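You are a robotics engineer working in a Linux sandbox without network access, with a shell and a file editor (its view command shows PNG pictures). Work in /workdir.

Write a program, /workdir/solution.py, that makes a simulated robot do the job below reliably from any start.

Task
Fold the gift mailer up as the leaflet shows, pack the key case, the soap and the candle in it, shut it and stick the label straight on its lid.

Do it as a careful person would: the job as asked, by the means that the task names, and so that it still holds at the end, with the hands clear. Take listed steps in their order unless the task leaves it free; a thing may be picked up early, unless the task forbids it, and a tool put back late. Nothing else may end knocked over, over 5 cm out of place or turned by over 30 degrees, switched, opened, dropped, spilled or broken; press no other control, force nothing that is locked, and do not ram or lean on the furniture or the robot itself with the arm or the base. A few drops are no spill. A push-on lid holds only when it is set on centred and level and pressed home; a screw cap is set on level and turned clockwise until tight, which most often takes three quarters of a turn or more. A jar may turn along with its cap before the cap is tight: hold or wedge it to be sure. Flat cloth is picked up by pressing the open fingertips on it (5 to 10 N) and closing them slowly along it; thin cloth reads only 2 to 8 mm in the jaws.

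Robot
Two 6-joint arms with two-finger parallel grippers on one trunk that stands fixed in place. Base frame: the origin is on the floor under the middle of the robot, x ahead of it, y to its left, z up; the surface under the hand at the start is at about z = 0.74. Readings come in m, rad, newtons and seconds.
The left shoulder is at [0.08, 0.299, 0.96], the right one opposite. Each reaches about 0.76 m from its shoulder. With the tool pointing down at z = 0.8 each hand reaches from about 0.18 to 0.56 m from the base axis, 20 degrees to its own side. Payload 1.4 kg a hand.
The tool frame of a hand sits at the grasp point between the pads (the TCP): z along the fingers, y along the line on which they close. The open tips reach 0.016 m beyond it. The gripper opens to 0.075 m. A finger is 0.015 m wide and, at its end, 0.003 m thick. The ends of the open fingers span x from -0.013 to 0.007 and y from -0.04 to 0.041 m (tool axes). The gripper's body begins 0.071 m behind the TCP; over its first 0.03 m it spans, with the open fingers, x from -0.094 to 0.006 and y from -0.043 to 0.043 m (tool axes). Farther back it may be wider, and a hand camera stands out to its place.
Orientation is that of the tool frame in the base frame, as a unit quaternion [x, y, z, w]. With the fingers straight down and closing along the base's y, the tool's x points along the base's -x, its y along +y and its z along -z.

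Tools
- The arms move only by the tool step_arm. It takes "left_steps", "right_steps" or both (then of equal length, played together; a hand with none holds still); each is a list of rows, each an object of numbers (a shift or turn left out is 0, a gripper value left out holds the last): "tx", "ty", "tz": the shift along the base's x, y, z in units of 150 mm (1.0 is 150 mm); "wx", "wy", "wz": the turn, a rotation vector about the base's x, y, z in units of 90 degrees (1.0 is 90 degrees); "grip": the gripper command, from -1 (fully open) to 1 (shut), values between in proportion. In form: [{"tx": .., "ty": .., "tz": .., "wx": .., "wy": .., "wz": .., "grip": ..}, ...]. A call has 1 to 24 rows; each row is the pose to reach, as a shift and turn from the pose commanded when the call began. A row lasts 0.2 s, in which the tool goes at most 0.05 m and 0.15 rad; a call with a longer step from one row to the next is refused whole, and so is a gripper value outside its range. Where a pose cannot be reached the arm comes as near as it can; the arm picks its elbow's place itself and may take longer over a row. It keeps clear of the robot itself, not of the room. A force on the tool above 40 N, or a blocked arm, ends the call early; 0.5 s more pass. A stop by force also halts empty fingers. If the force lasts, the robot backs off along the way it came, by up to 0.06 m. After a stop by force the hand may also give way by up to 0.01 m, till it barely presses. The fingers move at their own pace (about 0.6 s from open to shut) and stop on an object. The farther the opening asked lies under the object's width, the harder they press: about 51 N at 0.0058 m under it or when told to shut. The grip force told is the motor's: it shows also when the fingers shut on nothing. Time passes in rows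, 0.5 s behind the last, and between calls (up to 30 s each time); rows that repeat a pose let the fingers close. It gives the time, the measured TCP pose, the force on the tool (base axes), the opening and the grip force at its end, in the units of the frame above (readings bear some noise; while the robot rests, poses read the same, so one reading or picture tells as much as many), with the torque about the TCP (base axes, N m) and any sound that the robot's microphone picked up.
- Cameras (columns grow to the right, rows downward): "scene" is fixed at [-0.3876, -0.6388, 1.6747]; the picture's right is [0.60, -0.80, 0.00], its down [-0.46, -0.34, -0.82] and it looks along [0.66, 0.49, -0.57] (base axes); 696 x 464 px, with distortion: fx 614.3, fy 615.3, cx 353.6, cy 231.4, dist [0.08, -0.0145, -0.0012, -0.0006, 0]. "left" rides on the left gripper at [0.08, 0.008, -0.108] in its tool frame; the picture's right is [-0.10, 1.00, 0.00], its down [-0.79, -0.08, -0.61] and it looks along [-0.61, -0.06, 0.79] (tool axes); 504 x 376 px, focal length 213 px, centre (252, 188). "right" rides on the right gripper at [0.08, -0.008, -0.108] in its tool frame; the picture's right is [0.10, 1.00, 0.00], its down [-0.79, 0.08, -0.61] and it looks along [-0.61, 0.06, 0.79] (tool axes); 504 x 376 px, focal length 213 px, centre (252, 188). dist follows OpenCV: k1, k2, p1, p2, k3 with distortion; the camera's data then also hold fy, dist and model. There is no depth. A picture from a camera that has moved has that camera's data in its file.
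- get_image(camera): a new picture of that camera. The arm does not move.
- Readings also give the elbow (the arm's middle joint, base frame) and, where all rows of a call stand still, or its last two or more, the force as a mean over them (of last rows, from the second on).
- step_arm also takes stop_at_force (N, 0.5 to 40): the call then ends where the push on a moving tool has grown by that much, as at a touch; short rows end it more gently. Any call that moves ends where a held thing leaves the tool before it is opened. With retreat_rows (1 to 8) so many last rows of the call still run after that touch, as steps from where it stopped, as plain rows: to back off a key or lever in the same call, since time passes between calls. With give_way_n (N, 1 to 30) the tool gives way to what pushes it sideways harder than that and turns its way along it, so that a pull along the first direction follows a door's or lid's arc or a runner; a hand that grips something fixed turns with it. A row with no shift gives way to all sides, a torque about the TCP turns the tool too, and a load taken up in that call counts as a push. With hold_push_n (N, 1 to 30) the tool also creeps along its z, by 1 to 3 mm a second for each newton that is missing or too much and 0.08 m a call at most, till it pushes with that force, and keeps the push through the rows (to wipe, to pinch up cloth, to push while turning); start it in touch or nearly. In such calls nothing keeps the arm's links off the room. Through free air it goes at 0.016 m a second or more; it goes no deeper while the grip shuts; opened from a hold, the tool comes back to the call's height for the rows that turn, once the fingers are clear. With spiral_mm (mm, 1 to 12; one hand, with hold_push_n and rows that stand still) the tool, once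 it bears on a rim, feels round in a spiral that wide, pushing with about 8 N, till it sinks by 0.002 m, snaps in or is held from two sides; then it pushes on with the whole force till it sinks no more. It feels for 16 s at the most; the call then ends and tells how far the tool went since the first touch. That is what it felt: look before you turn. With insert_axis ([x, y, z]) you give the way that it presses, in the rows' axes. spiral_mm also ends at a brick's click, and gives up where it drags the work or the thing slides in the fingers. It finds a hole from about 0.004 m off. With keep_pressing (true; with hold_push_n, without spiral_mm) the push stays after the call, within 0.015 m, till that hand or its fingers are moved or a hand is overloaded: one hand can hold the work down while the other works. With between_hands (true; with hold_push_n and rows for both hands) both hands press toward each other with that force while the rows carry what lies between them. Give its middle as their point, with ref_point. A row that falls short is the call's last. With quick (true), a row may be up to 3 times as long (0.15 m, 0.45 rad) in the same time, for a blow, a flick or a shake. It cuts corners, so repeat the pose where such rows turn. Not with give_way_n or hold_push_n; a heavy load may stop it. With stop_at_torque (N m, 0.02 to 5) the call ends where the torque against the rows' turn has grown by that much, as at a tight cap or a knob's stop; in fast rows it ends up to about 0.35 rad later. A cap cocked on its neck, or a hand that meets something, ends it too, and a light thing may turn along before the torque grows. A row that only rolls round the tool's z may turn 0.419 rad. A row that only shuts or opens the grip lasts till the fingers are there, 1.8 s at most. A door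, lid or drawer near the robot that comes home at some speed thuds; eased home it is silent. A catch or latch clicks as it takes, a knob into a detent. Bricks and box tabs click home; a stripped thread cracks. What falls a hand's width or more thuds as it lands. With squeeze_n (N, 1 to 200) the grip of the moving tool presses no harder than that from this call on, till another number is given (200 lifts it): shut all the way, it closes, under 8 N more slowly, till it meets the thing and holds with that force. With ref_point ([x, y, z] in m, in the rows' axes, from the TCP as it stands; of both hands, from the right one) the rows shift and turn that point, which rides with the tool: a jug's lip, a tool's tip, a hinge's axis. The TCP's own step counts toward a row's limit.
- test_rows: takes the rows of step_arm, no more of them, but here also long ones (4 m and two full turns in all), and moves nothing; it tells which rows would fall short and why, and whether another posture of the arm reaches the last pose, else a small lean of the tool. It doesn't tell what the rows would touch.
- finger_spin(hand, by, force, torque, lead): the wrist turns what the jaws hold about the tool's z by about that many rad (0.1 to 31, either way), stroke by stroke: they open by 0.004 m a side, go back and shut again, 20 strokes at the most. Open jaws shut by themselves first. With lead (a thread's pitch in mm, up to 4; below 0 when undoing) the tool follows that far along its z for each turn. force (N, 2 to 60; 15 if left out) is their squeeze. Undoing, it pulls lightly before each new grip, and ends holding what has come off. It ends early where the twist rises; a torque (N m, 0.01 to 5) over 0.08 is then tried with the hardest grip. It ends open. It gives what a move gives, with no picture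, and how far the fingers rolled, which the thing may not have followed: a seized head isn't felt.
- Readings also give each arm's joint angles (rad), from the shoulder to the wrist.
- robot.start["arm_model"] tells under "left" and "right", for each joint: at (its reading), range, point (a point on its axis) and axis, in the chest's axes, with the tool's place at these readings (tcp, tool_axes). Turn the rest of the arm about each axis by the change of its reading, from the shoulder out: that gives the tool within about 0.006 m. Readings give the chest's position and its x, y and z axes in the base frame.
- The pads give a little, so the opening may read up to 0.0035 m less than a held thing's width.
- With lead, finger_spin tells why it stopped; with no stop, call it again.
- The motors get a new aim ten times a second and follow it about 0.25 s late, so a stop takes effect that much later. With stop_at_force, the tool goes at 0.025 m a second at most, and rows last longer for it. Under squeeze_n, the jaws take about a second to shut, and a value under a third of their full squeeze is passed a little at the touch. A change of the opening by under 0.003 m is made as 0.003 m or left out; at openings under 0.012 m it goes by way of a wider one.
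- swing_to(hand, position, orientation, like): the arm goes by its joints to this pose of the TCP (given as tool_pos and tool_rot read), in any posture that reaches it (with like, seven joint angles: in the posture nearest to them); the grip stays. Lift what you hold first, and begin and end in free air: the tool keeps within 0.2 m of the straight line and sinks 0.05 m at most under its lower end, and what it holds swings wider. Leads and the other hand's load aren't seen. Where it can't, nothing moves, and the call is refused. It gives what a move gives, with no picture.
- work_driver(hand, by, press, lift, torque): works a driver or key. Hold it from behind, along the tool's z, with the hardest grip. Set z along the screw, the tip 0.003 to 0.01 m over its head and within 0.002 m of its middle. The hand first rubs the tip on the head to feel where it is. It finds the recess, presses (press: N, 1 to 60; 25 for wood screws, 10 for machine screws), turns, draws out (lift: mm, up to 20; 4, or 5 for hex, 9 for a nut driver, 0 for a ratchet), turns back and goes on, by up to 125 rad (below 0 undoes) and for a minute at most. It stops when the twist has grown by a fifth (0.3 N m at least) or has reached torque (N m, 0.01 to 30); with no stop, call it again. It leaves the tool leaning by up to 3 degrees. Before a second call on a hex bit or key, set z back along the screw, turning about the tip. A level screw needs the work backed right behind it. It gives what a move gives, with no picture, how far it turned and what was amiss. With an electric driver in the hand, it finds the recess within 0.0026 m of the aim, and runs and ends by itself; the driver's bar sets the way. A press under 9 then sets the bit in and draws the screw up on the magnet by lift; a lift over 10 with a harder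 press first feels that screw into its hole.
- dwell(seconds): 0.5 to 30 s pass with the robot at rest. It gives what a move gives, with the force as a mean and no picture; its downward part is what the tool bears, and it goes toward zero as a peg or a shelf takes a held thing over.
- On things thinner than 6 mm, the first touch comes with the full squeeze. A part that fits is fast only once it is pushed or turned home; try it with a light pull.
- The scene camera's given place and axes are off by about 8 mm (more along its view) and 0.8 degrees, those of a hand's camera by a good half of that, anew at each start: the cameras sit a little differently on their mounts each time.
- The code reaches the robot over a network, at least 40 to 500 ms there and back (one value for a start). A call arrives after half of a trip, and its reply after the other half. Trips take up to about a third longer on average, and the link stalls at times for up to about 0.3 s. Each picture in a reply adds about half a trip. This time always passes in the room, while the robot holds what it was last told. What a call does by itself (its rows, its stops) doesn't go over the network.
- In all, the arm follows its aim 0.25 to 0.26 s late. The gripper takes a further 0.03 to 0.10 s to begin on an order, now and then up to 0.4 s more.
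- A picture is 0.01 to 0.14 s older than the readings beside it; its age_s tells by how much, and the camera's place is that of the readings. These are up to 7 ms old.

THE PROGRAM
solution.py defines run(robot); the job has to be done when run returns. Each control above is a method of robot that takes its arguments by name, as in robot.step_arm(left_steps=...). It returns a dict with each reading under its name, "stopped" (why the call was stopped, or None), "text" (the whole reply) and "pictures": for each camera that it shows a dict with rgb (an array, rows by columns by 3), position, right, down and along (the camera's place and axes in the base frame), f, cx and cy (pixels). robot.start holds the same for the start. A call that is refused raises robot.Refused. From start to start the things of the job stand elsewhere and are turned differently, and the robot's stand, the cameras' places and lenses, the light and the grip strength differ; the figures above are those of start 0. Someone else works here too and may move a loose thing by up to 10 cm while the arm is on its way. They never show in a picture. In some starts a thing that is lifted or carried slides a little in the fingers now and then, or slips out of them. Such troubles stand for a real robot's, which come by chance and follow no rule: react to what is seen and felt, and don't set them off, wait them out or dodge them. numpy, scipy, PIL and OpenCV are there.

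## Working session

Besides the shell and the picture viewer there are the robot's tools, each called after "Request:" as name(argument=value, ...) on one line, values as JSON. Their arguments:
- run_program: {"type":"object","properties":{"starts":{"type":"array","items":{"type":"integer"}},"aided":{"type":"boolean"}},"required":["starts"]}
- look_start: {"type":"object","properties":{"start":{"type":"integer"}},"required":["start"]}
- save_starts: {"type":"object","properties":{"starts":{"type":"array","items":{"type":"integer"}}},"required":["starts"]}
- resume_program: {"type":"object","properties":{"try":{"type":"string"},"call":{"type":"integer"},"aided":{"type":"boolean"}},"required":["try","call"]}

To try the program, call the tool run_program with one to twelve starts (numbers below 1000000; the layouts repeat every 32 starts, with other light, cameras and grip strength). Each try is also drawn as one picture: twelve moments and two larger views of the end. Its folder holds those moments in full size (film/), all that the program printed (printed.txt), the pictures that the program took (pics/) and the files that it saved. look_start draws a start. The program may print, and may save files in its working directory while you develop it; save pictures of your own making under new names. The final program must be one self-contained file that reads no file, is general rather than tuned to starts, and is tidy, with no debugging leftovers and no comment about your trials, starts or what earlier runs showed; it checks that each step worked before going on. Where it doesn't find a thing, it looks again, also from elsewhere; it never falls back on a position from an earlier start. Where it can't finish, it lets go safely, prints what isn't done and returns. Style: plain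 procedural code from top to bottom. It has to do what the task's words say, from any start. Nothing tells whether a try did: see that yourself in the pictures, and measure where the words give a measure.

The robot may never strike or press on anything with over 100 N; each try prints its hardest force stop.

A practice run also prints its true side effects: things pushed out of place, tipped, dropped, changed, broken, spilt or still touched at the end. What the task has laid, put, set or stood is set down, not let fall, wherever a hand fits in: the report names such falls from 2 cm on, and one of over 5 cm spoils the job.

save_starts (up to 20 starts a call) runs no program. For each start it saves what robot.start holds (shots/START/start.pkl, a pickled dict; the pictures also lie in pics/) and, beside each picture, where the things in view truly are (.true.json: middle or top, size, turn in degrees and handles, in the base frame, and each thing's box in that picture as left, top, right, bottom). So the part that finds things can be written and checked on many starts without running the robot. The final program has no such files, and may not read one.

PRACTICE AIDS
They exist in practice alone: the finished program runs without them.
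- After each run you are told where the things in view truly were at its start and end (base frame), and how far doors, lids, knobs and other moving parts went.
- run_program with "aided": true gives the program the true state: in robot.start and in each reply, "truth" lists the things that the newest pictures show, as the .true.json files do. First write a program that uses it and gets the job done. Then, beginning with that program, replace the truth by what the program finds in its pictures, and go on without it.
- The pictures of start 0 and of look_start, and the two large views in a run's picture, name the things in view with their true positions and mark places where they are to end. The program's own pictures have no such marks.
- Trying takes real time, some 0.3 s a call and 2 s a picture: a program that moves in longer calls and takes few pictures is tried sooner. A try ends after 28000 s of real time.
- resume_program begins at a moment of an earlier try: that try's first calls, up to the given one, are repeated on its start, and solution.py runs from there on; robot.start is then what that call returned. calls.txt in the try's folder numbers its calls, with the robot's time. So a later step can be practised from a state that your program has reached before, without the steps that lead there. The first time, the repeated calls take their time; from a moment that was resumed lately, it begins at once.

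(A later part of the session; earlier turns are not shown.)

```bash
cd /workdir && cat src/a.py src/b.py
```

```text
"""Folds a gift mailer, packs three gifts in it, shuts it and labels it, with two arms.

Poses are 4x4 matrices in metres.  Places on the mailer are told in millimetres in its own frame:
x to its right, y toward the lid, z up.  The side s is +1 for the right and -1 for the left.
"""
import re

import cv2
import numpy as np
from scipy import ndimage
from scipy.spatial.transform import Rotation

# ---------------------------------------------------------------- geometry

EX, EY, EZ = np.eye(3)
TABLE = 0.74


def unit(v):
    v = np.asarray(v, float)
    return v / np.linalg.norm(v)


def sincos(deg):
    return np.sin(np.radians(deg)), np.cos(np.radians(deg))


def rot(axis, deg):
    return cv2.Rodrigues(unit(axis) * np.radians(deg))[0]


def pose(p, R=np.eye(3)):
    T = np.eye(4)
    T[:3, :3], T[:3, 3] = R, p
    return T


def inv(T):
    return pose(-T[:3, :3].T @ T[:3, 3], T[:3, :3].T)


def apply(T, points):
    return np.asarray(points, float) @ T[:3, :3].T + T[:3, 3]


def frame(z, x):
    z = unit(z)
    x = unit(x - z * (x @ z))
    return np.column_stack([x, np.cross(z, x), z])


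def twist(v):
    return pose(v[:3], cv2.Rodrigues(np.asarray(v[3:], float))[0])


def untwist(T):
    return np.r_[T[:3, 3], Rotation.from_matrix(T[:3, :3]).as_rotvec()]


def offset(x, y, z):
    return pose(np.array([x, y, z]) / 1000)


def about(point, axis, deg):
    """A turn about an axis through a point (mm)."""
    R, p = rot(axis, deg), np.array(point) / 1000
    return pose(p - R @ p, R)


def on_table(x, y, yaw):
    return pose([x, y, TABLE], rot(EZ, yaw))


def yaw_of(T):
    return np.degrees(np.arctan2(T[1, 0], T[0, 0]))


def wrap(deg, period=360):
    return (deg + period / 2) % period - period / 2


def between(A, B, t):
    turn = Rotation.from_matrix(B[:3, :3] @ A[:3, :3].T).as_rotvec()
    return pose(A[:3, 3] + t * (B[:3, 3] - A[:3, 3]), cv2.Rodrigues(turn * t)[0] @ A[:3, :3])


def distance(A, B):
    d = untwist(inv(A) @ B)
    return np.linalg.norm(d[:3]), np.linalg.norm(d[3:])


# ---------------------------------------------------------------- the arms

LEFT, RIGHT = -1, 1
NAME = {LEFT: "left", RIGHT: "right"}
Q_LOW = np.array([-2.583, -1.536, 0.035, -1.536, 0.035, -2.059])
Q_HIGH = np.array([3.019, 2.059, 3.054, 1.536, 3.107, 2.059])
Q_REF = np.array([0, 0, np.pi / 2, 0, np.pi / 2, 0])
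TIP = np.array([0.001, 0, 0.016])
WRIST = np.array([-0.044, 0, -0.1663])


def foot(s):
    return np.array([0.06, -0.3 * s, 0.96])


def forward(s, q):
    """The tool's pose at these joint angles, and a point on each joint's axis with its direction."""
    points = foot(s) + [(0, 0, 0), (0.02, 0, 0), (0.02, 0, 0.264), (0.265, 0, 0.324), (0.339, 0, 0.324), (0.339, 0, 0.324)]
    axes = np.array([s * EZ, EY, EY, EY, -s * EZ, s * EX])
    T = np.eye(4)
    for i in range(6):
        points[i], axes[i] = apply(T, points[i]), T[:3, :3] @ axes[i]
        R = cv2.Rodrigues(axes[i] * (q[i] - Q_REF[i]))[0]
        T = pose(points[i] - R @ points[i], R) @ T
    return T @ pose(foot(s) + [0.5053, 0, 0.28], frame(EX, -EZ)), points, axes


def inverse(s, T):
    """The joint angles for a tool pose, or None if it is too far."""
    x, z, w = T[:3, 0], T[:3, 2], apply(T, WRIST) - foot(s)
    yaw = np.arctan2(w[1], w[0])
    out = np.array([np.cos(yaw), np.sin(yaw), 0])
    bend = np.arcsin(np.clip(z @ np.cross(EZ, out), -1, 1))
    pitch = np.pi / 2 - np.arctan2(z @ out, -z[2])
    r, h = np.hypot(w[0], w[1]) - 0.02 - 0.074 * np.cos(pitch), w[2] + 0.074 * np.sin(pitch)
    upper, fore, d = 0.264, np.hypot(0.245, 0.06), np.hypot(r, h)
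    c = (upper ** 2 + d ** 2 - fore ** 2) / (2 * upper * d)
    if abs(c) > 1:
        return None
    shoulder = np.arctan2(r, h) - np.arccos(c)
    slope = np.arctan2(upper * np.cos(shoulder) - h, r - upper * np.sin(shoulder)) + np.arctan2(0.06, 0.245)
    x0 = -np.sin(pitch) * out - np.cos(pitch) * EZ
    roll = np.arctan2(np.cross(x0, x) @ z, x0 @ x)
    return np.array([s * yaw, shoulder, slope - shoulder + np.pi / 2, pitch - slope, np.pi / 2 - s * bend, s * roll])


def slack(s, T):
    """About how far (rad) the arm is from its limits and from the robot's platform in this pose."""
    q = inverse(s, T)
    if q is None:
        return -1.0
    return min((q - Q_LOW).min(), (Q_HIGH - q).min(), q[2] - 0.35, 8 * (apply(T, WRIST)[0] - 0.205))


def weight_torques(s, q):
    T, P, A = forward(s, q)
    at = np.array([(P[1] + P[2]) / 2, (P[2] + P[3]) / 2, 0.3 * P[3] + 0.7 * P[4], *apply(T, [(-0.044, 0, -0.15), (-0.04, 0, -0.085)])])
    weights = 9.81 * np.array([1.47, 0.98, 0.47, 0.4, 0.7])
    levers = np.array([0 * EZ] + [weights[i - 1:] @ (at[i - 1:] - P[i]) for i in range(1, 6)])
    return levers[:, 0] * A[:, 1] - levers[:, 1] * A[:, 0]


# ---------------------------------------------------------------- the mailer's shape

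CARD = 0.0026
# Each panel of the flat blank: its parent, the crease's distance from the middle, its outline.
PANELS = {
    "base": (None, None, [(88.2, -51.5), (88.2, 51.5), (-88.2, 51.5), (-88.2, -51.5)]),
    "front": ("base", (0, -51.5), [(85, -120.4), (85, -51.5), (-85, -51.5), (-85, -120.4)]),
    "back": ("base", (0, 51.5), [(85, 51.5), (85, 120.4), (-85, 120.4), (-85, 51.5)]),
    "lid": ("back", (0, 120.4), [(77.5, 120.4), (77.5, 220), (-77.5, 220), (-77.5, 120.4)]),
    "tuck": ("lid", (0, 220), [(72.2, 220), (72.2, 263.4), (67.6, 275.7), (55.3, 283.2),
                               (-55.3, 283.2), (-67.6, 275.7), (-72.2, 263.4), (-72.2, 220)]),
}
for side, word in NAME.items():
    for part, parent, crease, outline in (
            (" front ear", "front", 85, [(85, -118.6), (107.6, -116.9), (132.2, -102.5), (132.2, -58), (130, -53), (85, -53)]),
            (" back ear", "back", 85, [(85, 53), (130, 53), (132.2, 58), (132.2, 102.5), (107.6, 116.9), (85, 118.6)]),
            (" outer", "base", 88.2, [(88.2, -52.3), (157.3, -52.3), (157.3, 52.3), (88.2, 52.3)]),
            (" top", word + " outer", 157.3, [(157.3, -48.8), (164.1, -48.8), (164.1, 48.8), (157.3, 48.8)]),
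            (" inner", word + " top", 164.1, [(164.1, -48.6), (231.5, -45.7), (231.5, 45.7), (164.1, 48.6)]),
            (" wing", "lid", 77.5, [(77.5, 123.2), (91.6, 126.6), (106.2, 133.8), (122.3, 147.7), (136.8, 166.5),
                                    (136.8, 192.7), (77.5, 213.8)])):
        PANELS[word + part] = (parent, (crease * side, 0), [(x * side, y) for x, y in outline[::side]])
CREASES = list(PANELS)[1:]
OUTLINES = [np.array(outline) / 1000 for _, _, outline in PANELS.values()]


def bend(name, deg):
    """The turn of a panel about its own crease."""
    x, y = PANELS[name][1]
    return about((x, y, 1.4), (y, -x, 0), deg)


def panel_poses(bends):
    """Where the flat coordinates of each panel lie in the mailer's frame when the creases have these angles."""
    out = {"base": np.eye(4)}
    for name in CREASES:
        out[name] = out[PANELS[name][0]] @ bend(name, bends.get(name, 0))
    return out


def hangs_from(name, crease):
    return name == crease or (name != "base" and hangs_from(PANELS[name][0], crease))


def inside(outline, xy):
    edge, to = np.roll(outline, -1, 0) - outline, xy[:, None] - outline
    return (edge[:, 0] * to[..., 1] - edge[:, 1] * to[..., 0] > -2e-5).all(1)


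def rim_samples():
    """Rows of x, y, tangent, panel number and whether the edge is a cut one, every 4 mm round each panel."""
    rows = []
    for k, (name, outline) in enumerate(zip(PANELS, OUTLINES)):
        kin = [o for other, o in zip(PANELS, OUTLINES) if name == PANELS[other][0] or other == PANELS[name][0]]
        for a, b in zip(outline, np.roll(outline, -1, 0)):
            n, t = int(np.linalg.norm(b - a) / 0.004) - 1, unit(b - a)
            for p in a + np.outer((np.arange(n) + 1) / (n + 1), b - a):
                notch = (name == "front" and np.hypot(p[0], p[1] + 0.12) < 0.014) or (abs(p[0]) > 0.231 and abs(p[1]) < 0.011)
                if not notch:
                    beyond = p + 0.002 * np.array([[t[1], -t[0]]])
                    rows.append([*p, *t, k, not any(inside(o, beyond)[0] for o in kin)])
    return np.array(rows)


RIM = rim_samples()
RIM_PANEL = RIM[:, 4].astype(int)
RIM_MOVES = np.array([[hangs_from(name, crease) for crease in CREASES] for name in PANELS])[RIM_PANEL]


# ---------------------------------------------------------------- what the robot believes

# One Kalman filter holds each arm's errors (joint offsets, camera mount, sag, foot), the scene camera's
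# error, the mailer's pose (as a small change of belief["box"]) and the angles of its creases.
PART = {LEFT: np.arange(24), RIGHT: np.arange(24, 48), "scene": np.arange(48, 54), "box": np.arange(54, 60),
        "bends": np.arange(60, 60 + len(CREASES))}
ARM_MEAN = np.r_[np.zeros(12), 0, 0.0006, 0.0001, 0.002, 0.001, 0, 0.0016, 0, -0.0013, 0, -0.008, 0]
ARM_SPREAD = np.r_[0.02, 0.02, 0.02, 0.035, 0.03, 0.04, 0.003, 0.003, 0.005, 0.006, 0.006, 0.006,
                   1e-5, 0.0004, 0.0008, 0.002, 0.002, 1e-5, 0.005, 0.003, 0.002, 0.009, 0.005, 0.001]
JOINT_PLAY = np.array([0.002, 0.001, 0.001, 0.002, 0.003, 0.004])
belief = {"x": np.r_[ARM_MEAN, ARM_MEAN, np.zeros(12 + len(CREASES))],
          "P": np.diag(np.r_[ARM_SPREAD, ARM_SPREAD, 0.008, 0.008, 0.014, 0.01, 0.01, 0.01, np.full(6 + len(CREASES), 1e-3)] ** 2),
          "box": np.eye(4), "mount": {}}


def forget(index, mean, spread):
    belief["x"][index] = mean
    belief["P"][index, :] = belief["P"][:, index] = 0
    belief["P"][index, index] = np.square(spread)


def expect_box(B, mm, deg, lying=True):
    """Believe that the mailer is at B, give or take so much; when lying, flat on the table."""
    rise, tilt = (0.3, 0.2) if lying else (mm, deg)
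    belief["box"] = on_table(B[0, 3], B[1, 3], yaw_of(B)) if lying else B
    forget(PART["box"], 0, np.r_[np.array([mm, mm, rise]) / 1000, np.radians([tilt, tilt, deg])])


def expect_bend(name, deg, spread):
    forget(PART["bends"][CREASES.index(name)], np.radians(deg), np.radians(spread))


def box(x=None):
    return belief["box"] @ twist((belief["x"] if x is None else x)[PART["box"]])


def bends(x=None):
    return dict(zip(CREASES, np.degrees((belief["x"] if x is None else x)[PART["bends"]])))


def doubt(name):
    i = PART["bends"][CREASES.index(name)]
    return np.degrees(np.sqrt(belief["P"][i, i]))


def panel(name):
    return box() @ panel_poses(bends())[name]


def foot_error(s, errors):
    return pose(foot(s)) @ twist(errors[18:24]) @ pose(-foot(s))


def true_tool(s, q, x=None):
    errors = (belief["x"] if x is None else x)[PART[s]]
    return foot_error(s, errors) @ forward(s, q + errors[:6] + errors[12:18] * weight_torques(s, q))[0]


def motor_angles(s, T):
    errors = belief["x"][PART[s]]
    q = inverse(s, inv(foot_error(s, errors)) @ T)
    return None if q is None else q - errors[:6] - errors[12:18] * weight_torques(s, q)


def kalman(J, miss, R):
    gain = belief["P"] @ J.T @ np.linalg.inv(J @ belief["P"] @ J.T + R)
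    belief["x"] = belief["x"] + gain @ miss
    P = belief["P"] - gain @ J @ belief["P"]
    belief["P"] = (P + P.T) / 2


# ---------------------------------------------------------------- pictures

def prepare(source, raw, readings):
    """A picture with its arm's angles and with maps of how teal each pixel is."""
    pic = dict(raw, source=source)
    if source != "scene":
        pic["q"] = np.delete(readings[NAME[source] + "_joint angles"], 2)
    r, g, b = cv2.split(cv2.GaussianBlur(pic["rgb"].astype(np.float32), (0, 0), 0.6))
    cool = 0.6 * g + 0.4 * b
    pic["cool"] = cool - r
    pic["teal"] = (cool - r) / (cool + r + 10)
    pic["teal"][(pic["teal"] > 0) & ((b > 1.35 * g + 4) | (b < 0.55 * g - 4))] = 0
    return pic


def given_camera(pic):
    return pose(pic["position"], frame(pic["along"], np.array(pic["right"])))


def camera(pic, x=None):
    x, source = belief["x"] if x is None else x, pic["source"]
    if source == "scene":
        return given_camera(pic) @ twist(x[PART[source]])
    return true_tool(source, pic["q"], x) @ belief["mount"][source] @ twist(x[PART[source]][6:12])


def project(pic, C, points):
    v = apply(inv(C), points)
    x, y = v[..., 0] / np.maximum(v[..., 2], 1e-3), v[..., 1] / np.maximum(v[..., 2], 1e-3)
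    if "dist" in pic:
        k1, k2, p1, p2, k3 = pic["dist"]
        r2 = np.minimum(x * x + y * y, 1.5)
        g = 1 + r2 * (k1 + r2 * (k2 + r2 * k3))
        x, y = x * g + 2 * p1 * x * y + p2 * (r2 + 2 * x * x), y * g + p1 * (r2 + 2 * y * y) + 2 * p2 * x * y
    return np.stack([x * pic["f"] + pic["cx"], y * pic.get("fy", pic["f"]) + pic["cy"]], -1)


def sample(image, uv, fill=np.nan):
    return ndimage.map_coordinates(image, [uv[..., 1], uv[..., 0]], order=1, cval=fill)


def across(pic, C, points, tangents):
    """Where points of a line show in the picture, and the line's normal there."""
    uv = project(pic, C, points)
    t = project(pic, C, points + tangents * 1e-3) - uv
    t /= np.linalg.norm(t, axis=1)[:, None] + 1e-12
    return uv, np.c_[-t[:, 1], t[:, 0]]


def top_view(pic, image, xs, ys, z):
    """The picture as a map of the level plane at height z."""
    C, (X, Y) = camera(pic), np.meshgrid(xs, ys, indexing="ij")
    points = np.dstack([X, Y, np.full_like(X, z)])
    return np.where(apply(inv(C), points)[..., 2] > 0.03, sample(image, project(pic, C, points)), np.nan)


def camera_slopes(pic, C, points, normals):
    """How far points move along their normals in the picture for a small twist of the camera."""
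    uv = project(pic, C, points)
    return np.stack([((project(pic, C @ twist(e * 1e-5), points) - uv) * normals).sum(1) / 1e-5 for e in np.eye(6)], 1)


def fit_mount(s, pics):
    """Find how a hand's camera sits, from the outline of its open fingers, which stays colourless in all pictures."""
    finger = np.array([(6.1, 56.9, -40.1), (6.7, 44.6, -12.5), (7.2, 40.8, 6.4), (5.7, 40.2, 15.9), (5.0, 37.8, 15.9),
                       (-5.2, 37.7, 16.1), (-18.8, 38.1, 3.5), (-34.3, 38.7, -17.7)]) / 1000
    points, tangents = [], []
    for sign in (1, -1):
        corners = finger * [1, sign, 1]
        for a, b, n in zip(corners, corners[1:], (8, 8, 8, 2, 3, 8, 8)):
            points += [a + (b - a) * (i + 0.5) / n for i in range(n)]
            tangents += [unit(b - a) * sign] * n
    points, tangents = np.array(points), np.array(tangents)
    pic, colour, C = pics[0], np.mean([np.abs(p["cool"]) for p in pics], 0), belief["mount"][s]
    uv, normals = across(pic, C, points, tangents)
    shifts = np.mgrid[-18:19, -18:19].reshape(2, -1).T
    step = sample(colour, uv + shifts[:, None] + 3 * normals, 0) - sample(colour, uv + shifts[:, None] - 3 * normals, 0)
    m = np.r_[-shifts[np.clip(step, -15, 15).sum(1).argmax()] * 0.15 / pic["f"], 0, 0, 0, 0]
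    prior = 1 / ARM_SPREAD[6:12] ** 2
    for reach in (5, 4, 3, 2.5):
        uv, normals = across(pic, C @ twist(m), points, tangents)
        v = sample(colour, uv[:, None] + np.linspace(-reach, reach, 21)[:, None] * normals[:, None], 0)
        low, high = v[:, :2].mean(1), v[:, -2:].mean(1)
        off = (0.5 - np.clip((v - low[:, None]) / (high - low + 1e-6)[:, None], 0, 1).mean(1)) * 2.1 * reach
        w = ((high > low + 12) & (low < 0.45 * high)) / (1 + (3 * off / reach) ** 2)
        J = camera_slopes(pic, C @ twist(m), points, normals)
        H = J.T @ (J * w[:, None]) + np.diag(prior)
        m = m + np.linalg.solve(H, J.T @ (w * off) - prior * m)
    if w.sum() < 30:
        return False
    i = PART[s][6:12]
    belief["x"][i], belief["P"][np.ix_(i, i)] = m, np.linalg.inv(H)
    return True


def match_blank(pics, centre, span, yaws):
    """The pose of the flat blank that covers the most teal, and the share of its area that is seen to be teal."""
    cell, n, m = 0.004, 75, int(span / 0.004)
    steps = cell * np.arange(-n - m, n + m + 1)
    maps = [top_view(pic, pic["teal"], centre[0] + steps, centre[1] + steps, TABLE + CARD) for pic in pics]
    vote = np.clip(sum((t > 0.12) * 1.0 - (t < -0.1) for t in maps), -1, 1).astype(np.float32)
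    best, share = None, -1
    for yaw in yaws:
        shape = np.zeros((2 * n + 1, 2 * n + 1), np.float32)
        for outline in OUTLINES:
            corners = (outline @ rot(EZ, yaw)[:2, :2].T / cell + n)[:, ::-1]
            cv2.fillConvexPoly(shape, np.round(corners * 8).astype(np.int32), 1, shift=3)
        score = cv2.matchTemplate(vote, shape, cv2.TM_CCORR) / shape.sum()
        if score.max() > share:
            i, j = np.unravel_index(score.argmax(), score.shape)
            best, share = on_table(centre[0] + (i - m) * cell, centre[1] + (j - m) * cell, yaw), score.max()
    return best, share


def card_hit(poses, eye, points):
    """For the ray to each point, the share of the way at which it meets each panel (inf if it misses)."""
    hits = np.full((len(points), len(poses)), np.inf)
    for k, (T, outline) in enumerate(zip(poses, OUTLINES)):
        start, way = apply(inv(T), eye), (points - eye) @ T[:3, :3]
        t = (CARD / 2 - start[2]) / (way[:, 2] + 1e-12)
        hits[:, k] = np.where((t > 0) & inside(outline, start[:2] + t[:, None] * way[:, :2]), t, np.inf)
    return hits


def seen_rim(pic, C, angles):
    """The rim points of the faces that a camera sees, with the card's cut edge or the room next to them."""
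    poses = np.array(list(panel_poses(dict(zip(CREASES, np.degrees(angles)))).values()))
    R, eye = poses[RIM_PANEL, :3, :3], C[:3, 3]
    middle = np.einsum("nij,nj->ni", R, np.c_[RIM[:, :2], np.full(len(RIM), CARD / 2)]) + poses[RIM_PANEL, :3, 3]
    tangents = np.einsum("nij,nj->ni", R[..., :2], RIM[:, 2:4])
    facing = ((eye - middle) * R[..., 2]).sum(1) / np.linalg.norm(eye - middle, axis=1)
    half = np.sign(facing)[:, None] * R[..., 2] * CARD / 2
    points = middle + half
    uv, normals = across(pic, C, points, tangents * np.sign(facing)[:, None])
    depth = apply(inv(C), points)[:, 2]
    keep = (abs(facing) > 0.12) & (depth > 0.03) & (uv > 0).all(1) & (uv < pic["teal"].shape[::-1]).all(1)
    outward = normals @ C[:3, :2].T * (depth / pic["f"])[:, None]
    cut_width = ((project(pic, C, middle - half) - uv) * normals).sum(1) * RIM[:, 5]
    others = RIM_PANEL[keep, None] != np.arange(len(poses))
    within = np.where(others, card_hit(poses, eye, (points - 2 * outward)[keep]), np.inf).min(1)
    beyond = np.where(others, card_hit(poses, eye, (points + 3 * outward)[keep]), np.inf).min(1)
    good = (within > 1) & (np.isinf(beyond) | ((beyond > 1 + 0.006 / depth[keep]) & (cut_width[keep] > 2)))
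    index = np.flatnonzero(keep)[good]
    J = np.zeros((len(index), len(CREASES)))
    for k, name in enumerate(CREASES):
        (x, y), T = PANELS[name][1], poses[k + 1]
        swing = np.cross(T[:3, :3] @ unit((y, -x, 0)), points[index] - apply(T, (x / 1000, y / 1000, CARD / 2)))
        J[:, k] = RIM_MOVES[index, k] * ((project(pic, C, points[index] + 1e-5 * swing) - uv[index]) * normals[index]).sum(1) / 1e-5
    J = np.c_[camera_slopes(pic, C, points[index], normals[index]), J]
    return uv[index], normals[index], J, np.isinf(beyond[good]), index


def find_edges(pic, uv, normals, reach, against_room):
    """How far along each normal the teal ends, whether such an end was found, and whether the view is free there."""
    s, k = np.arange(-reach - 3, reach + 3.01, 0.5), 5
    at = uv[:, None] + s[:, None] * normals[:, None]
    teal, cool = sample(pic["teal"], at), np.nan_to_num(sample(pic["cool"], at))
    drop = np.nan_to_num(teal[:, k - 2:-k - 2] - teal[:, k + 2:len(s) - k + 2])
    ends = np.where(against_room[:, None], teal[:, 2 * k:] < -0.1, (teal[:, k + 2:len(s) - k + 2] < 0.1) & (drop > 0.15) & (reach < 10))
    score = np.where((teal[:, :-2 * k] > 0.12) & ends, drop * (1 - 0.4 * abs(s[k:-k]) / reach), 0)
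    j = score.argmax(1) + k
    run = cool[np.arange(len(uv))[:, None], j[:, None] + np.arange(-k, k + 1)]
    run = np.minimum.accumulate(run, axis=1)
    high, low = run[:, :2].mean(1), run[:, -1]
    off = s[j] - 2.75 + 0.5 * np.clip((run - low[:, None]) / (high - low + 1e-6)[:, None], 0, 1).sum(1)
    free = ((teal[:, [0, -1]] > 0.12) | (teal[:, [0, -1]] < -0.1)).all(1)
    return off, score.max(1) > 0.03, free


def fit_box(pic, start=None):
    """Fit the mailer's outline to a picture and update the belief.  Gives the share of the outline that fits."""
    def view(x):
        return inv(box(x)) @ camera(pic, x)
    C0, angles, n = view(belief["x"]), belief["x"][PART["bends"]], 6 + len(CREASES)
    link, noise = np.zeros((n, len(belief["x"]))), np.diag(np.r_[[2e-4] * 3, [5e-4] * 3, [0.004] * len(CREASES)] ** 2)
    link[6:, PART["bends"]] = np.eye(len(CREASES))
    for i in np.r_[PART[pic["source"]], PART["box"]]:
        link[:6, i] = untwist(inv(C0) @ view(belief["x"] + 1e-5 * (np.arange(len(belief["x"])) == i))) / 1e-5
    if pic["source"] != "scene":
        play = link[:, PART[pic["source"]][:6]] * JOINT_PLAY
        noise += play @ play.T
    spread = link @ belief["P"] @ link.T + noise
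    prior, m = np.linalg.inv(spread), np.zeros(n)
    if start is not None:
        m[:6] = untwist(inv(C0) @ inv(start) @ camera(pic))
    for limit in (40, 30, 20, 14, 9, 6, 4, 3, 3):
        uv, normals, J, against_room, index = seen_rim(pic, C0 @ twist(m[:6]), angles + m[6:])
        if len(uv) < 20:
            return 0
        unsure = np.sqrt(((J @ spread) * J).sum(1))
        reach = int(min(limit, 4 + 3 * np.percentile(unsure, 80)))
        off, found, free = find_edges(pic, uv, normals, reach, against_room)
        found &= abs(off) < 3 + 3.5 * unsure
        scale, d = max(0.6, reach / 4), np.zeros(n)
        for _ in range(6):
            w = found / (1 + ((off - J @ d) / scale) ** 2)
            H = J.T @ (J * w[:, None]) / scale ** 2
            d = np.linalg.solve(H + prior, J.T @ (w * off) / scale ** 2 - prior @ m)
        m = m + d
    fits = found & (abs(off - J @ d) < 1.5)
    share = fits.sum() / max(1, (fits | (free & against_room)).sum())
    pic["fit"] = (uv, fits, free, index, m @ prior @ m)
    if fits.sum() < 20 or share < 0.5:
        return 0
    R = np.linalg.inv(H / 2 + 1e-4 * prior)
    kalman(link, m + R @ prior @ m / 2, R + noise)
    return share
```

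```bash
cd /workdir && cat src/c.py src/d.py
```

```text
# ---------------------------------------------------------------- moving and looking

class Trouble(Exception):
    """A step did not work."""


state = {"robot": None, "now": None, "aim": {}, "jaws": {LEFT: 75, RIGHT: 75}, "heard": ""}


def begin(robot):
    state["robot"], state["now"] = robot, robot.start
    for s, word in NAME.items():
        state["aim"][s] = reading(s)
        belief["mount"][s] = inv(reading(s)) @ given_camera(robot.start["pictures"][word])


def reading(s):
    now = state["now"]
    return pose(now[NAME[s] + "_tool_pos"], Rotation.from_quat(now[NAME[s] + "_tool_rot"]).as_matrix())


def where(s):
    return true_tool(s, inverse(s, reading(s)))


def aimed(s):
    return true_tool(s, inverse(s, state["aim"][s]))


def opening(s):
    return 1000 * state["now"][NAME[s] + "_opening"]


def force(s):
    return np.array(state["now"][NAME[s] + "_wrist_force"])


def tip(T):
    return apply(T, TIP)


def raised(T, mm):
    return offset(0, 0, mm) @ T


def backed(T, mm):
    return T @ offset(0, 0, -mm)


def hand(s, at, cam, lean=0, tilt=0, point=(1, 0, 16)):
    """The pose that puts a point of the hand at a place (both mm), told for the right hand and mirrored for the left.

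    The camera's side faces the azimuth cam; the hand leans toward that side, then tilts toward its -y finger.
    """
    R = frame(-EZ, rot(EZ, cam) @ EX) @ rot(EX, tilt) @ rot(EY, -lean)
    return np.diag([s, 1, 1, 1]) @ pose((np.array(at) - R @ point) / 1000, R) @ np.diag([1, s, 1, 1])


def command_for(s, T):
    q = motor_angles(s, T)
    if q is None or (q < Q_LOW - 0.15).any() or (q > Q_HIGH + 0.15).any():
        raise Trouble(f"the {NAME[s]} hand cannot reach {np.round(tip(T), 2)}")
    return forward(s, np.clip(q, Q_LOW, Q_HIGH))[0]


def row(s, command, jaws):
    now = state["aim"][s]
    shift = (command[:3, 3] - now[:3, 3]) / 0.15
    turn = Rotation.from_matrix(command[:3, :3] @ now[:3, :3].T).as_rotvec() / (np.pi / 2)
    values = [*shift, *turn, np.clip(1 - jaws / 37.5, -1, 1)]
    return dict(zip(("tx", "ty", "tz", "wx", "wy", "wz", "grip"), map(float, values)))


def play(paths, **options):
    """Run equally long lists of (command, opening), one for each hand that moves."""
    while next(iter(paths.values())):
        rows = {NAME[s] + "_steps": [row(s, *step) for step in path[:24]] for s, path in paths.items()}
        reply = state["now"] = state["robot"].step_arm(**rows, **options)
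        state["heard"] += str(reply.get("heard", ""))
        stop = reply["stopped"] and re.search(r"row (\d+)", reply["text"])
        done = min(int(stop.group(1)) if stop else 24, len(next(iter(rows.values()))))
        for s, path in paths.items():
            state["aim"][s], state["jaws"][s] = path[done - 1]
        if reply["stopped"]:
            state["aim"] = {s: reading(s) for s in NAME}
        if reply["stopped"] and "left the tool" not in reply["stopped"]:
            raise Trouble(reply["stopped"])
        paths = {s: path[done:] for s, path in paths.items()}
        if reply["stopped"]:
            again = {s: (path[0][0] if path else state["aim"][s], state["jaws"][s]) for s, path in paths.items()}
            paths = {s: [(between(state["aim"][s], again[s][0], t), again[s][1]) for t in (0.3, 0.6)] + path for s, path in paths.items()}


def move(ways, step=30, turn=7, **options):
    """Move the hands in step through waypoints, each a pose or (pose, opening), in rows of so many mm and degrees."""
    at = {s: (aimed(s), state["jaws"][s]) for s in ways}
    paths = {s: [] for s in ways}
    for k in range(max(map(len, ways.values()))):
        to = {s: way[min(k, len(way) - 1)] for s, way in ways.items()}
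        to = {s: w if isinstance(w, tuple) else (w, at[s][1]) for s, w in to.items()}
        far, wide = np.max([distance(at[s][0], to[s][0]) for s in ways], 0)
        n = max(1, int(np.ceil(max(1000 * far / step, np.degrees(wide) / turn))))
        for s in ways:
            paths[s] += [(command_for(s, between(at[s][0], to[s][0], t)), at[s][1] + t * (to[s][1] - at[s][1]))
                         for t in np.arange(1, n + 1) / n]
        at = to
    play(paths, **options)


def go(s, *way, **options):
    move({s: way}, **options)


def travel(s, *way, jaws=None):
    """Go through free air by the joints, which never asks for a posture that the arm cannot take."""
    q, path = inverse(s, state["aim"][s]), []
    for T in way:
        goal = inverse(s, command_for(s, T))
        fine = [forward(s, q + t * (goal - q))[0] for t in np.linspace(0, 1, 9)]
        far, wide = 8 * np.max([distance(A, B) for A, B in zip(fine, fine[1:])], 0)
        n = max(1, int(np.ceil(max(far / 0.04, wide / 0.135))))
        path += [(forward(s, q + t * (goal - q))[0], state["jaws"][s] if jaws is None else jaws) for t in np.arange(1, n + 1) / n]
        q = goal
    play({s: path})
    if distance(reading(s), state["aim"][s])[0] > 0.012:
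        resync(s, way[-1])


def set_jaws(s, mm, **options):
    play({s: [(state["aim"][s], mm)]}, **options)


def wait(seconds):
    state["now"] = state["robot"].dwell(seconds=seconds)


def resync(s, T):
    """Go to T by an absolute command, after a call in which the robot has shifted the command by itself."""
    C = command_for(s, T)
    state["now"] = state["robot"].swing_to(hand=NAME[s], position=C[:3, 3].tolist(),
                                           orientation=Rotation.from_matrix(C[:3, :3]).as_quat().tolist())
    state["aim"][s] = C


def settle(s, T, times=2):
    """Correct the command until the fingertips stand where T has them, in spite of the joints' friction."""
    for _ in range(times):
        miss = tip(T) - tip(where(s))
        if np.linalg.norm(miss) > 0.001:
            go(s, pose(0.9 * miss) @ aimed(s))


def feel_down(s, depth, push=4):
    """Lower the hand in small steps until something bears it."""
    for _ in range(int(depth / 3) + 1):
        go(s, raised(aimed(s), -3))
        if tip(where(s))[2] - tip(aimed(s))[2] > 0.002 and force(s)[2] > push:
            return True
    return False


def in_jaws(s, name):
    """Tell the filter that this panel lies flat between the pads of a hand."""
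    q, x = inverse(s, reading(s)), belief["x"]

    def miss(x):
        G = inv(box(x) @ panel_poses(bends(x))[name]) @ true_tool(s, q, x)
        return np.array([apply(G, (0, 0, 0.008))[2] - CARD / 2, G[2, 0], G[2, 2]])
    kalman(np.stack([miss(x + e) - miss(x) for e in 1e-5 * np.eye(len(x))], 1) / 1e-5, -miss(x), np.diag([0.001, 0.03, 0.04]) ** 2)


def picture(source):
    name = NAME.get(source, source)
    return prepare(source, state["robot"].get_image(camera=name)["pictures"][name], state["now"])


def look(*sources):
    """Update the belief about the mailer from these cameras; True if any of them saw it as expected."""
    return max(fit_box(picture(source)) for source in sources) > 0


# ---------------------------------------------------------------- finding the blank

def pointing(at, toward, lean, heading):
    """A hand with its tips at a place in the room, pointing down but for a lean toward an azimuth."""
    sn, cs = sincos(toward)
    R = rot([sn, -cs, 0], lean) @ rot(EZ, heading) @ frame(-EZ, -EX)
    return pose(np.array(at) - R @ TIP, R)


def parked(s):
    return pointing([0.22, -0.45 * s, 0.98], 0, 0, -20 * s)


def expect_flat(spread=0.3):
    for name in CREASES:
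        expect_bend(name, 0, spread)


def fit_blank(pic):
    start, share = match_blank([pic], box()[:2, 3], 0.06, yaw_of(box()) + np.arange(-10, 11, 2))
    return share > 0.1 and fit_box(pic, start) > 0


def survey():
    """Find the blank, and learn the errors of both arms by looking at it from several sides."""
    pics = {s: [prepare(s, state["now"]["pictures"][word], state["now"])] for s, word in NAME.items()}
    move({s: [parked(s)] for s in NAME})
    views = [picture("scene")]
    B, share = match_blank(views, (0.42, 0.03), 0.25, np.arange(0, 360, 4))
    expect_box(B, 20, 2.5)
    expect_flat()
    for s in NAME:
        x, y = min(B[0, 3], 0.42), B[1, 3]
        for dx, dy, z, toward, lean, heading in ((0, 0.06, 0.89, 30, 15, 30), (-0.02, 0.05, 0.82, 90, 35, -20), (0, 0.03, 0.83, 40, 25, 100)):
            go(s, pointing((x + dx, y - s * dy, z), s * toward, lean, s * heading))
            pics[s].append(picture(s))
        go(s, parked(s))
        fit_mount(s, pics[s])
        views += pics[s][1:]
    fits = [fit_blank(pic) for pic in views]
    print(fits); align(); tell("survey")  #D


# ---------------------------------------------------------------- folding

def away(s):
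    return box() @ hand(s, (230, -20, 200), -90, 10, -10)


def holding(s, name):
    """The hand's pose in the flat coordinates of the panel that it holds."""
    return inv(panel(name)) @ where(s)


def expect_held(s, name, grip, mm, deg, lying=False, **angles):
    for crease, (angle, spread) in angles.items():
        expect_bend(crease.replace("_", " "), angle, spread)
    expect_box(where(s) @ inv(grip) @ inv(panel_poses(bends())[name]), mm, deg, lying)
    in_jaws(s, name)


def card_in(s):
    return 1.2 < opening(s) < 4.5


def take_flap(s):
    """Pin the blank, flick the end of a side flap up with a fingertip, get under it and grip it."""
    B = box()

    def pin(z):
        return B @ hand(-s, (0, 18, z), -60, 20, -15)

    def edge(x, z, tilt=22, lean=0):
        return box() @ hand(s, (x, 22, z), -90, lean, -tilt, (1, -12, 16))
    move({-s: [(pin(40), 0)], s: [(edge(240, 60), 24)]})
    look(-s)
    go(-s, pin(-1), step=10)
    look(s)
    go(s, edge(237, 12), edge(237, 0), step=10)
    go(s, edge(221, 0), step=1, hold_push_n=1)
    go(s, edge(221, 7), edge(239, 7), edge(237, 0), step=3)
    go(s, edge(222, 0), step=1, hold_push_n=1)
    go(s, edge(221, 20), edge(216, 32, 45, 10), edge(203, 38, 56, 20), step=4)
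    resync(s, edge(203, 38, 56, 20))
    go(s, (box() @ hand(s, (200.5, 22, 38.8), -90, 20, -56), 0))
    set_jaws(s, 0)
    print("flap", opening(s))  #D
    go(-s, pin(30), B @ hand(-s, (120, -60, 130), -60, 20, -15))


WALL_GRIP = hand(RIGHT, (50, -99.5, 1.4), 0, 42, 90)


def hand_over():
    flap_grip = hand(LEFT, (208, 22, 1.4), -90, 20, -90)
    B = on_table(0.37, 0.04, -75) @ about((55, 283, 0), -EX, 45) @ about((55, 0, 0), EY, 10)
    go(LEFT, B @ flap_grip, step=20)
    expect_flat(2)
    expect_held(LEFT, "left inner", flap_grip, 8, 4, left_outer=(0, 5), left_top=(0, 4), left_inner=(0, 4))
    travel(RIGHT, backed(B @ WALL_GRIP @ offset(0, 15, 0), 55), jaws=75)
    look("scene", RIGHT)
    tell("lifted")  #D
    G = panel("front") @ WALL_GRIP
    go(RIGHT, backed(G, 45), G)
    settle(RIGHT, G)
    set_jaws(RIGHT, 0)
    print("wall", opening(RIGHT))  #D
    A = aimed(LEFT)
    set_jaws(LEFT, 30)
    go(LEFT, backed(A, 50))
    expect_flat(2)
    expect_held(RIGHT, "front", WALL_GRIP, 4, 3, left_outer=(0, 5), left_top=(0, 4), left_inner=(0, 4))
    look("scene", LEFT)
    tell("handed")  #D


def crease_back_wall():
    """With the front wall in one hand and a wing of the lid in the other, shut the blank like a book."""
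    grip, wing_grip = holding(RIGHT, "front"), hand(LEFT, (85, 182, 1.3), -90, -22, -90)
    B = raised(on_table(0.44, 0.02, -51), 220) @ about((0, 0, 0), EY, 21) @ about((0, 0, 0), -EX, 31)
    travel(LEFT, parked(LEFT), jaws=60)
    go(RIGHT, B @ grip)
    expect_held(RIGHT, "front", grip, 3, 1.5, front=(0, 3), back=(0, 2), lid=(0, 2))
    travel(LEFT, backed(B @ wing_grip, 100), backed(B @ wing_grip, 70))
    look("scene")
    tell("book")  #D
    G = panel("left wing") @ wing_grip
    go(LEFT, backed(G, 65), G)
    settle(LEFT, G)
    set_jaws(LEFT, 0)
    print("wing", opening(LEFT))  #D
    mark("wing")  #D
    grip, G = holding(RIGHT, "front"), holding(LEFT, "back")

    def shut(deg, beyond=0, lid=0):
        return where(RIGHT) @ inv(grip) @ bend("back", deg) @ bend("lid", lid) @ offset(0, 0, beyond) @ G
    go(LEFT, *[shut(deg, 10) for deg in range(22, 160, 22)], step=12)
    for _ in range(3):
        go(LEFT, pose(tip(shut(163, 10)) - tip(where(LEFT))) @ aimed(LEFT))
        ang("front", "back", "lid", "left wing"); print(1000 * (tip(shut(163, 10)) - tip(where(LEFT))))  #D
    picture("scene")  #D
    wait(14)
    go(LEFT, shut(145, 0, -15), shut(125, 0, -35), shut(110, 0, -48), step=12)
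    ang("front", "back", "lid", "left wing")  #D
    go(LEFT, shut(100, 0, -20), step=12)
    ang("front", "back", "lid", "left wing")  #D
    set_jaws(LEFT, 50)
    go(LEFT, backed(shut(100, 0, -20), 75))
    expect_held(RIGHT, "front", grip, 3, 2, front=(0, 5), back=(86, 6), lid=(-14, 6), left_wing=(0, 3),
                left_back_ear=(-30, 12), right_back_ear=(-30, 12))
    look("scene", RIGHT)
    tell("creased")  #D
    travel(LEFT, parked(LEFT))


def lay_down(B):
    """Set the blank down by its front wall, which bends that wall upright."""
    grip = state["grip"] = holding(RIGHT, "front")

    def at(pitch, front, z=0):
        return raised(B, z) @ about((0, 51.5, 0), -EX, pitch) @ bend("front", front) @ grip
    go(RIGHT, at(50, 0, 60))
    go(RIGHT, at(50, 0, 5), at(35, 25), at(20, 55), at(0, 90, 9), step=12, turn=5)
    feel_down(RIGHT, 18)
    expect_held(RIGHT, "front", grip, 6, 3, True, front=(87, 3), back=(bends()["back"], 4))
    travel(LEFT, away(LEFT))
    look("scene", LEFT)
    tell("laid")  #D
```

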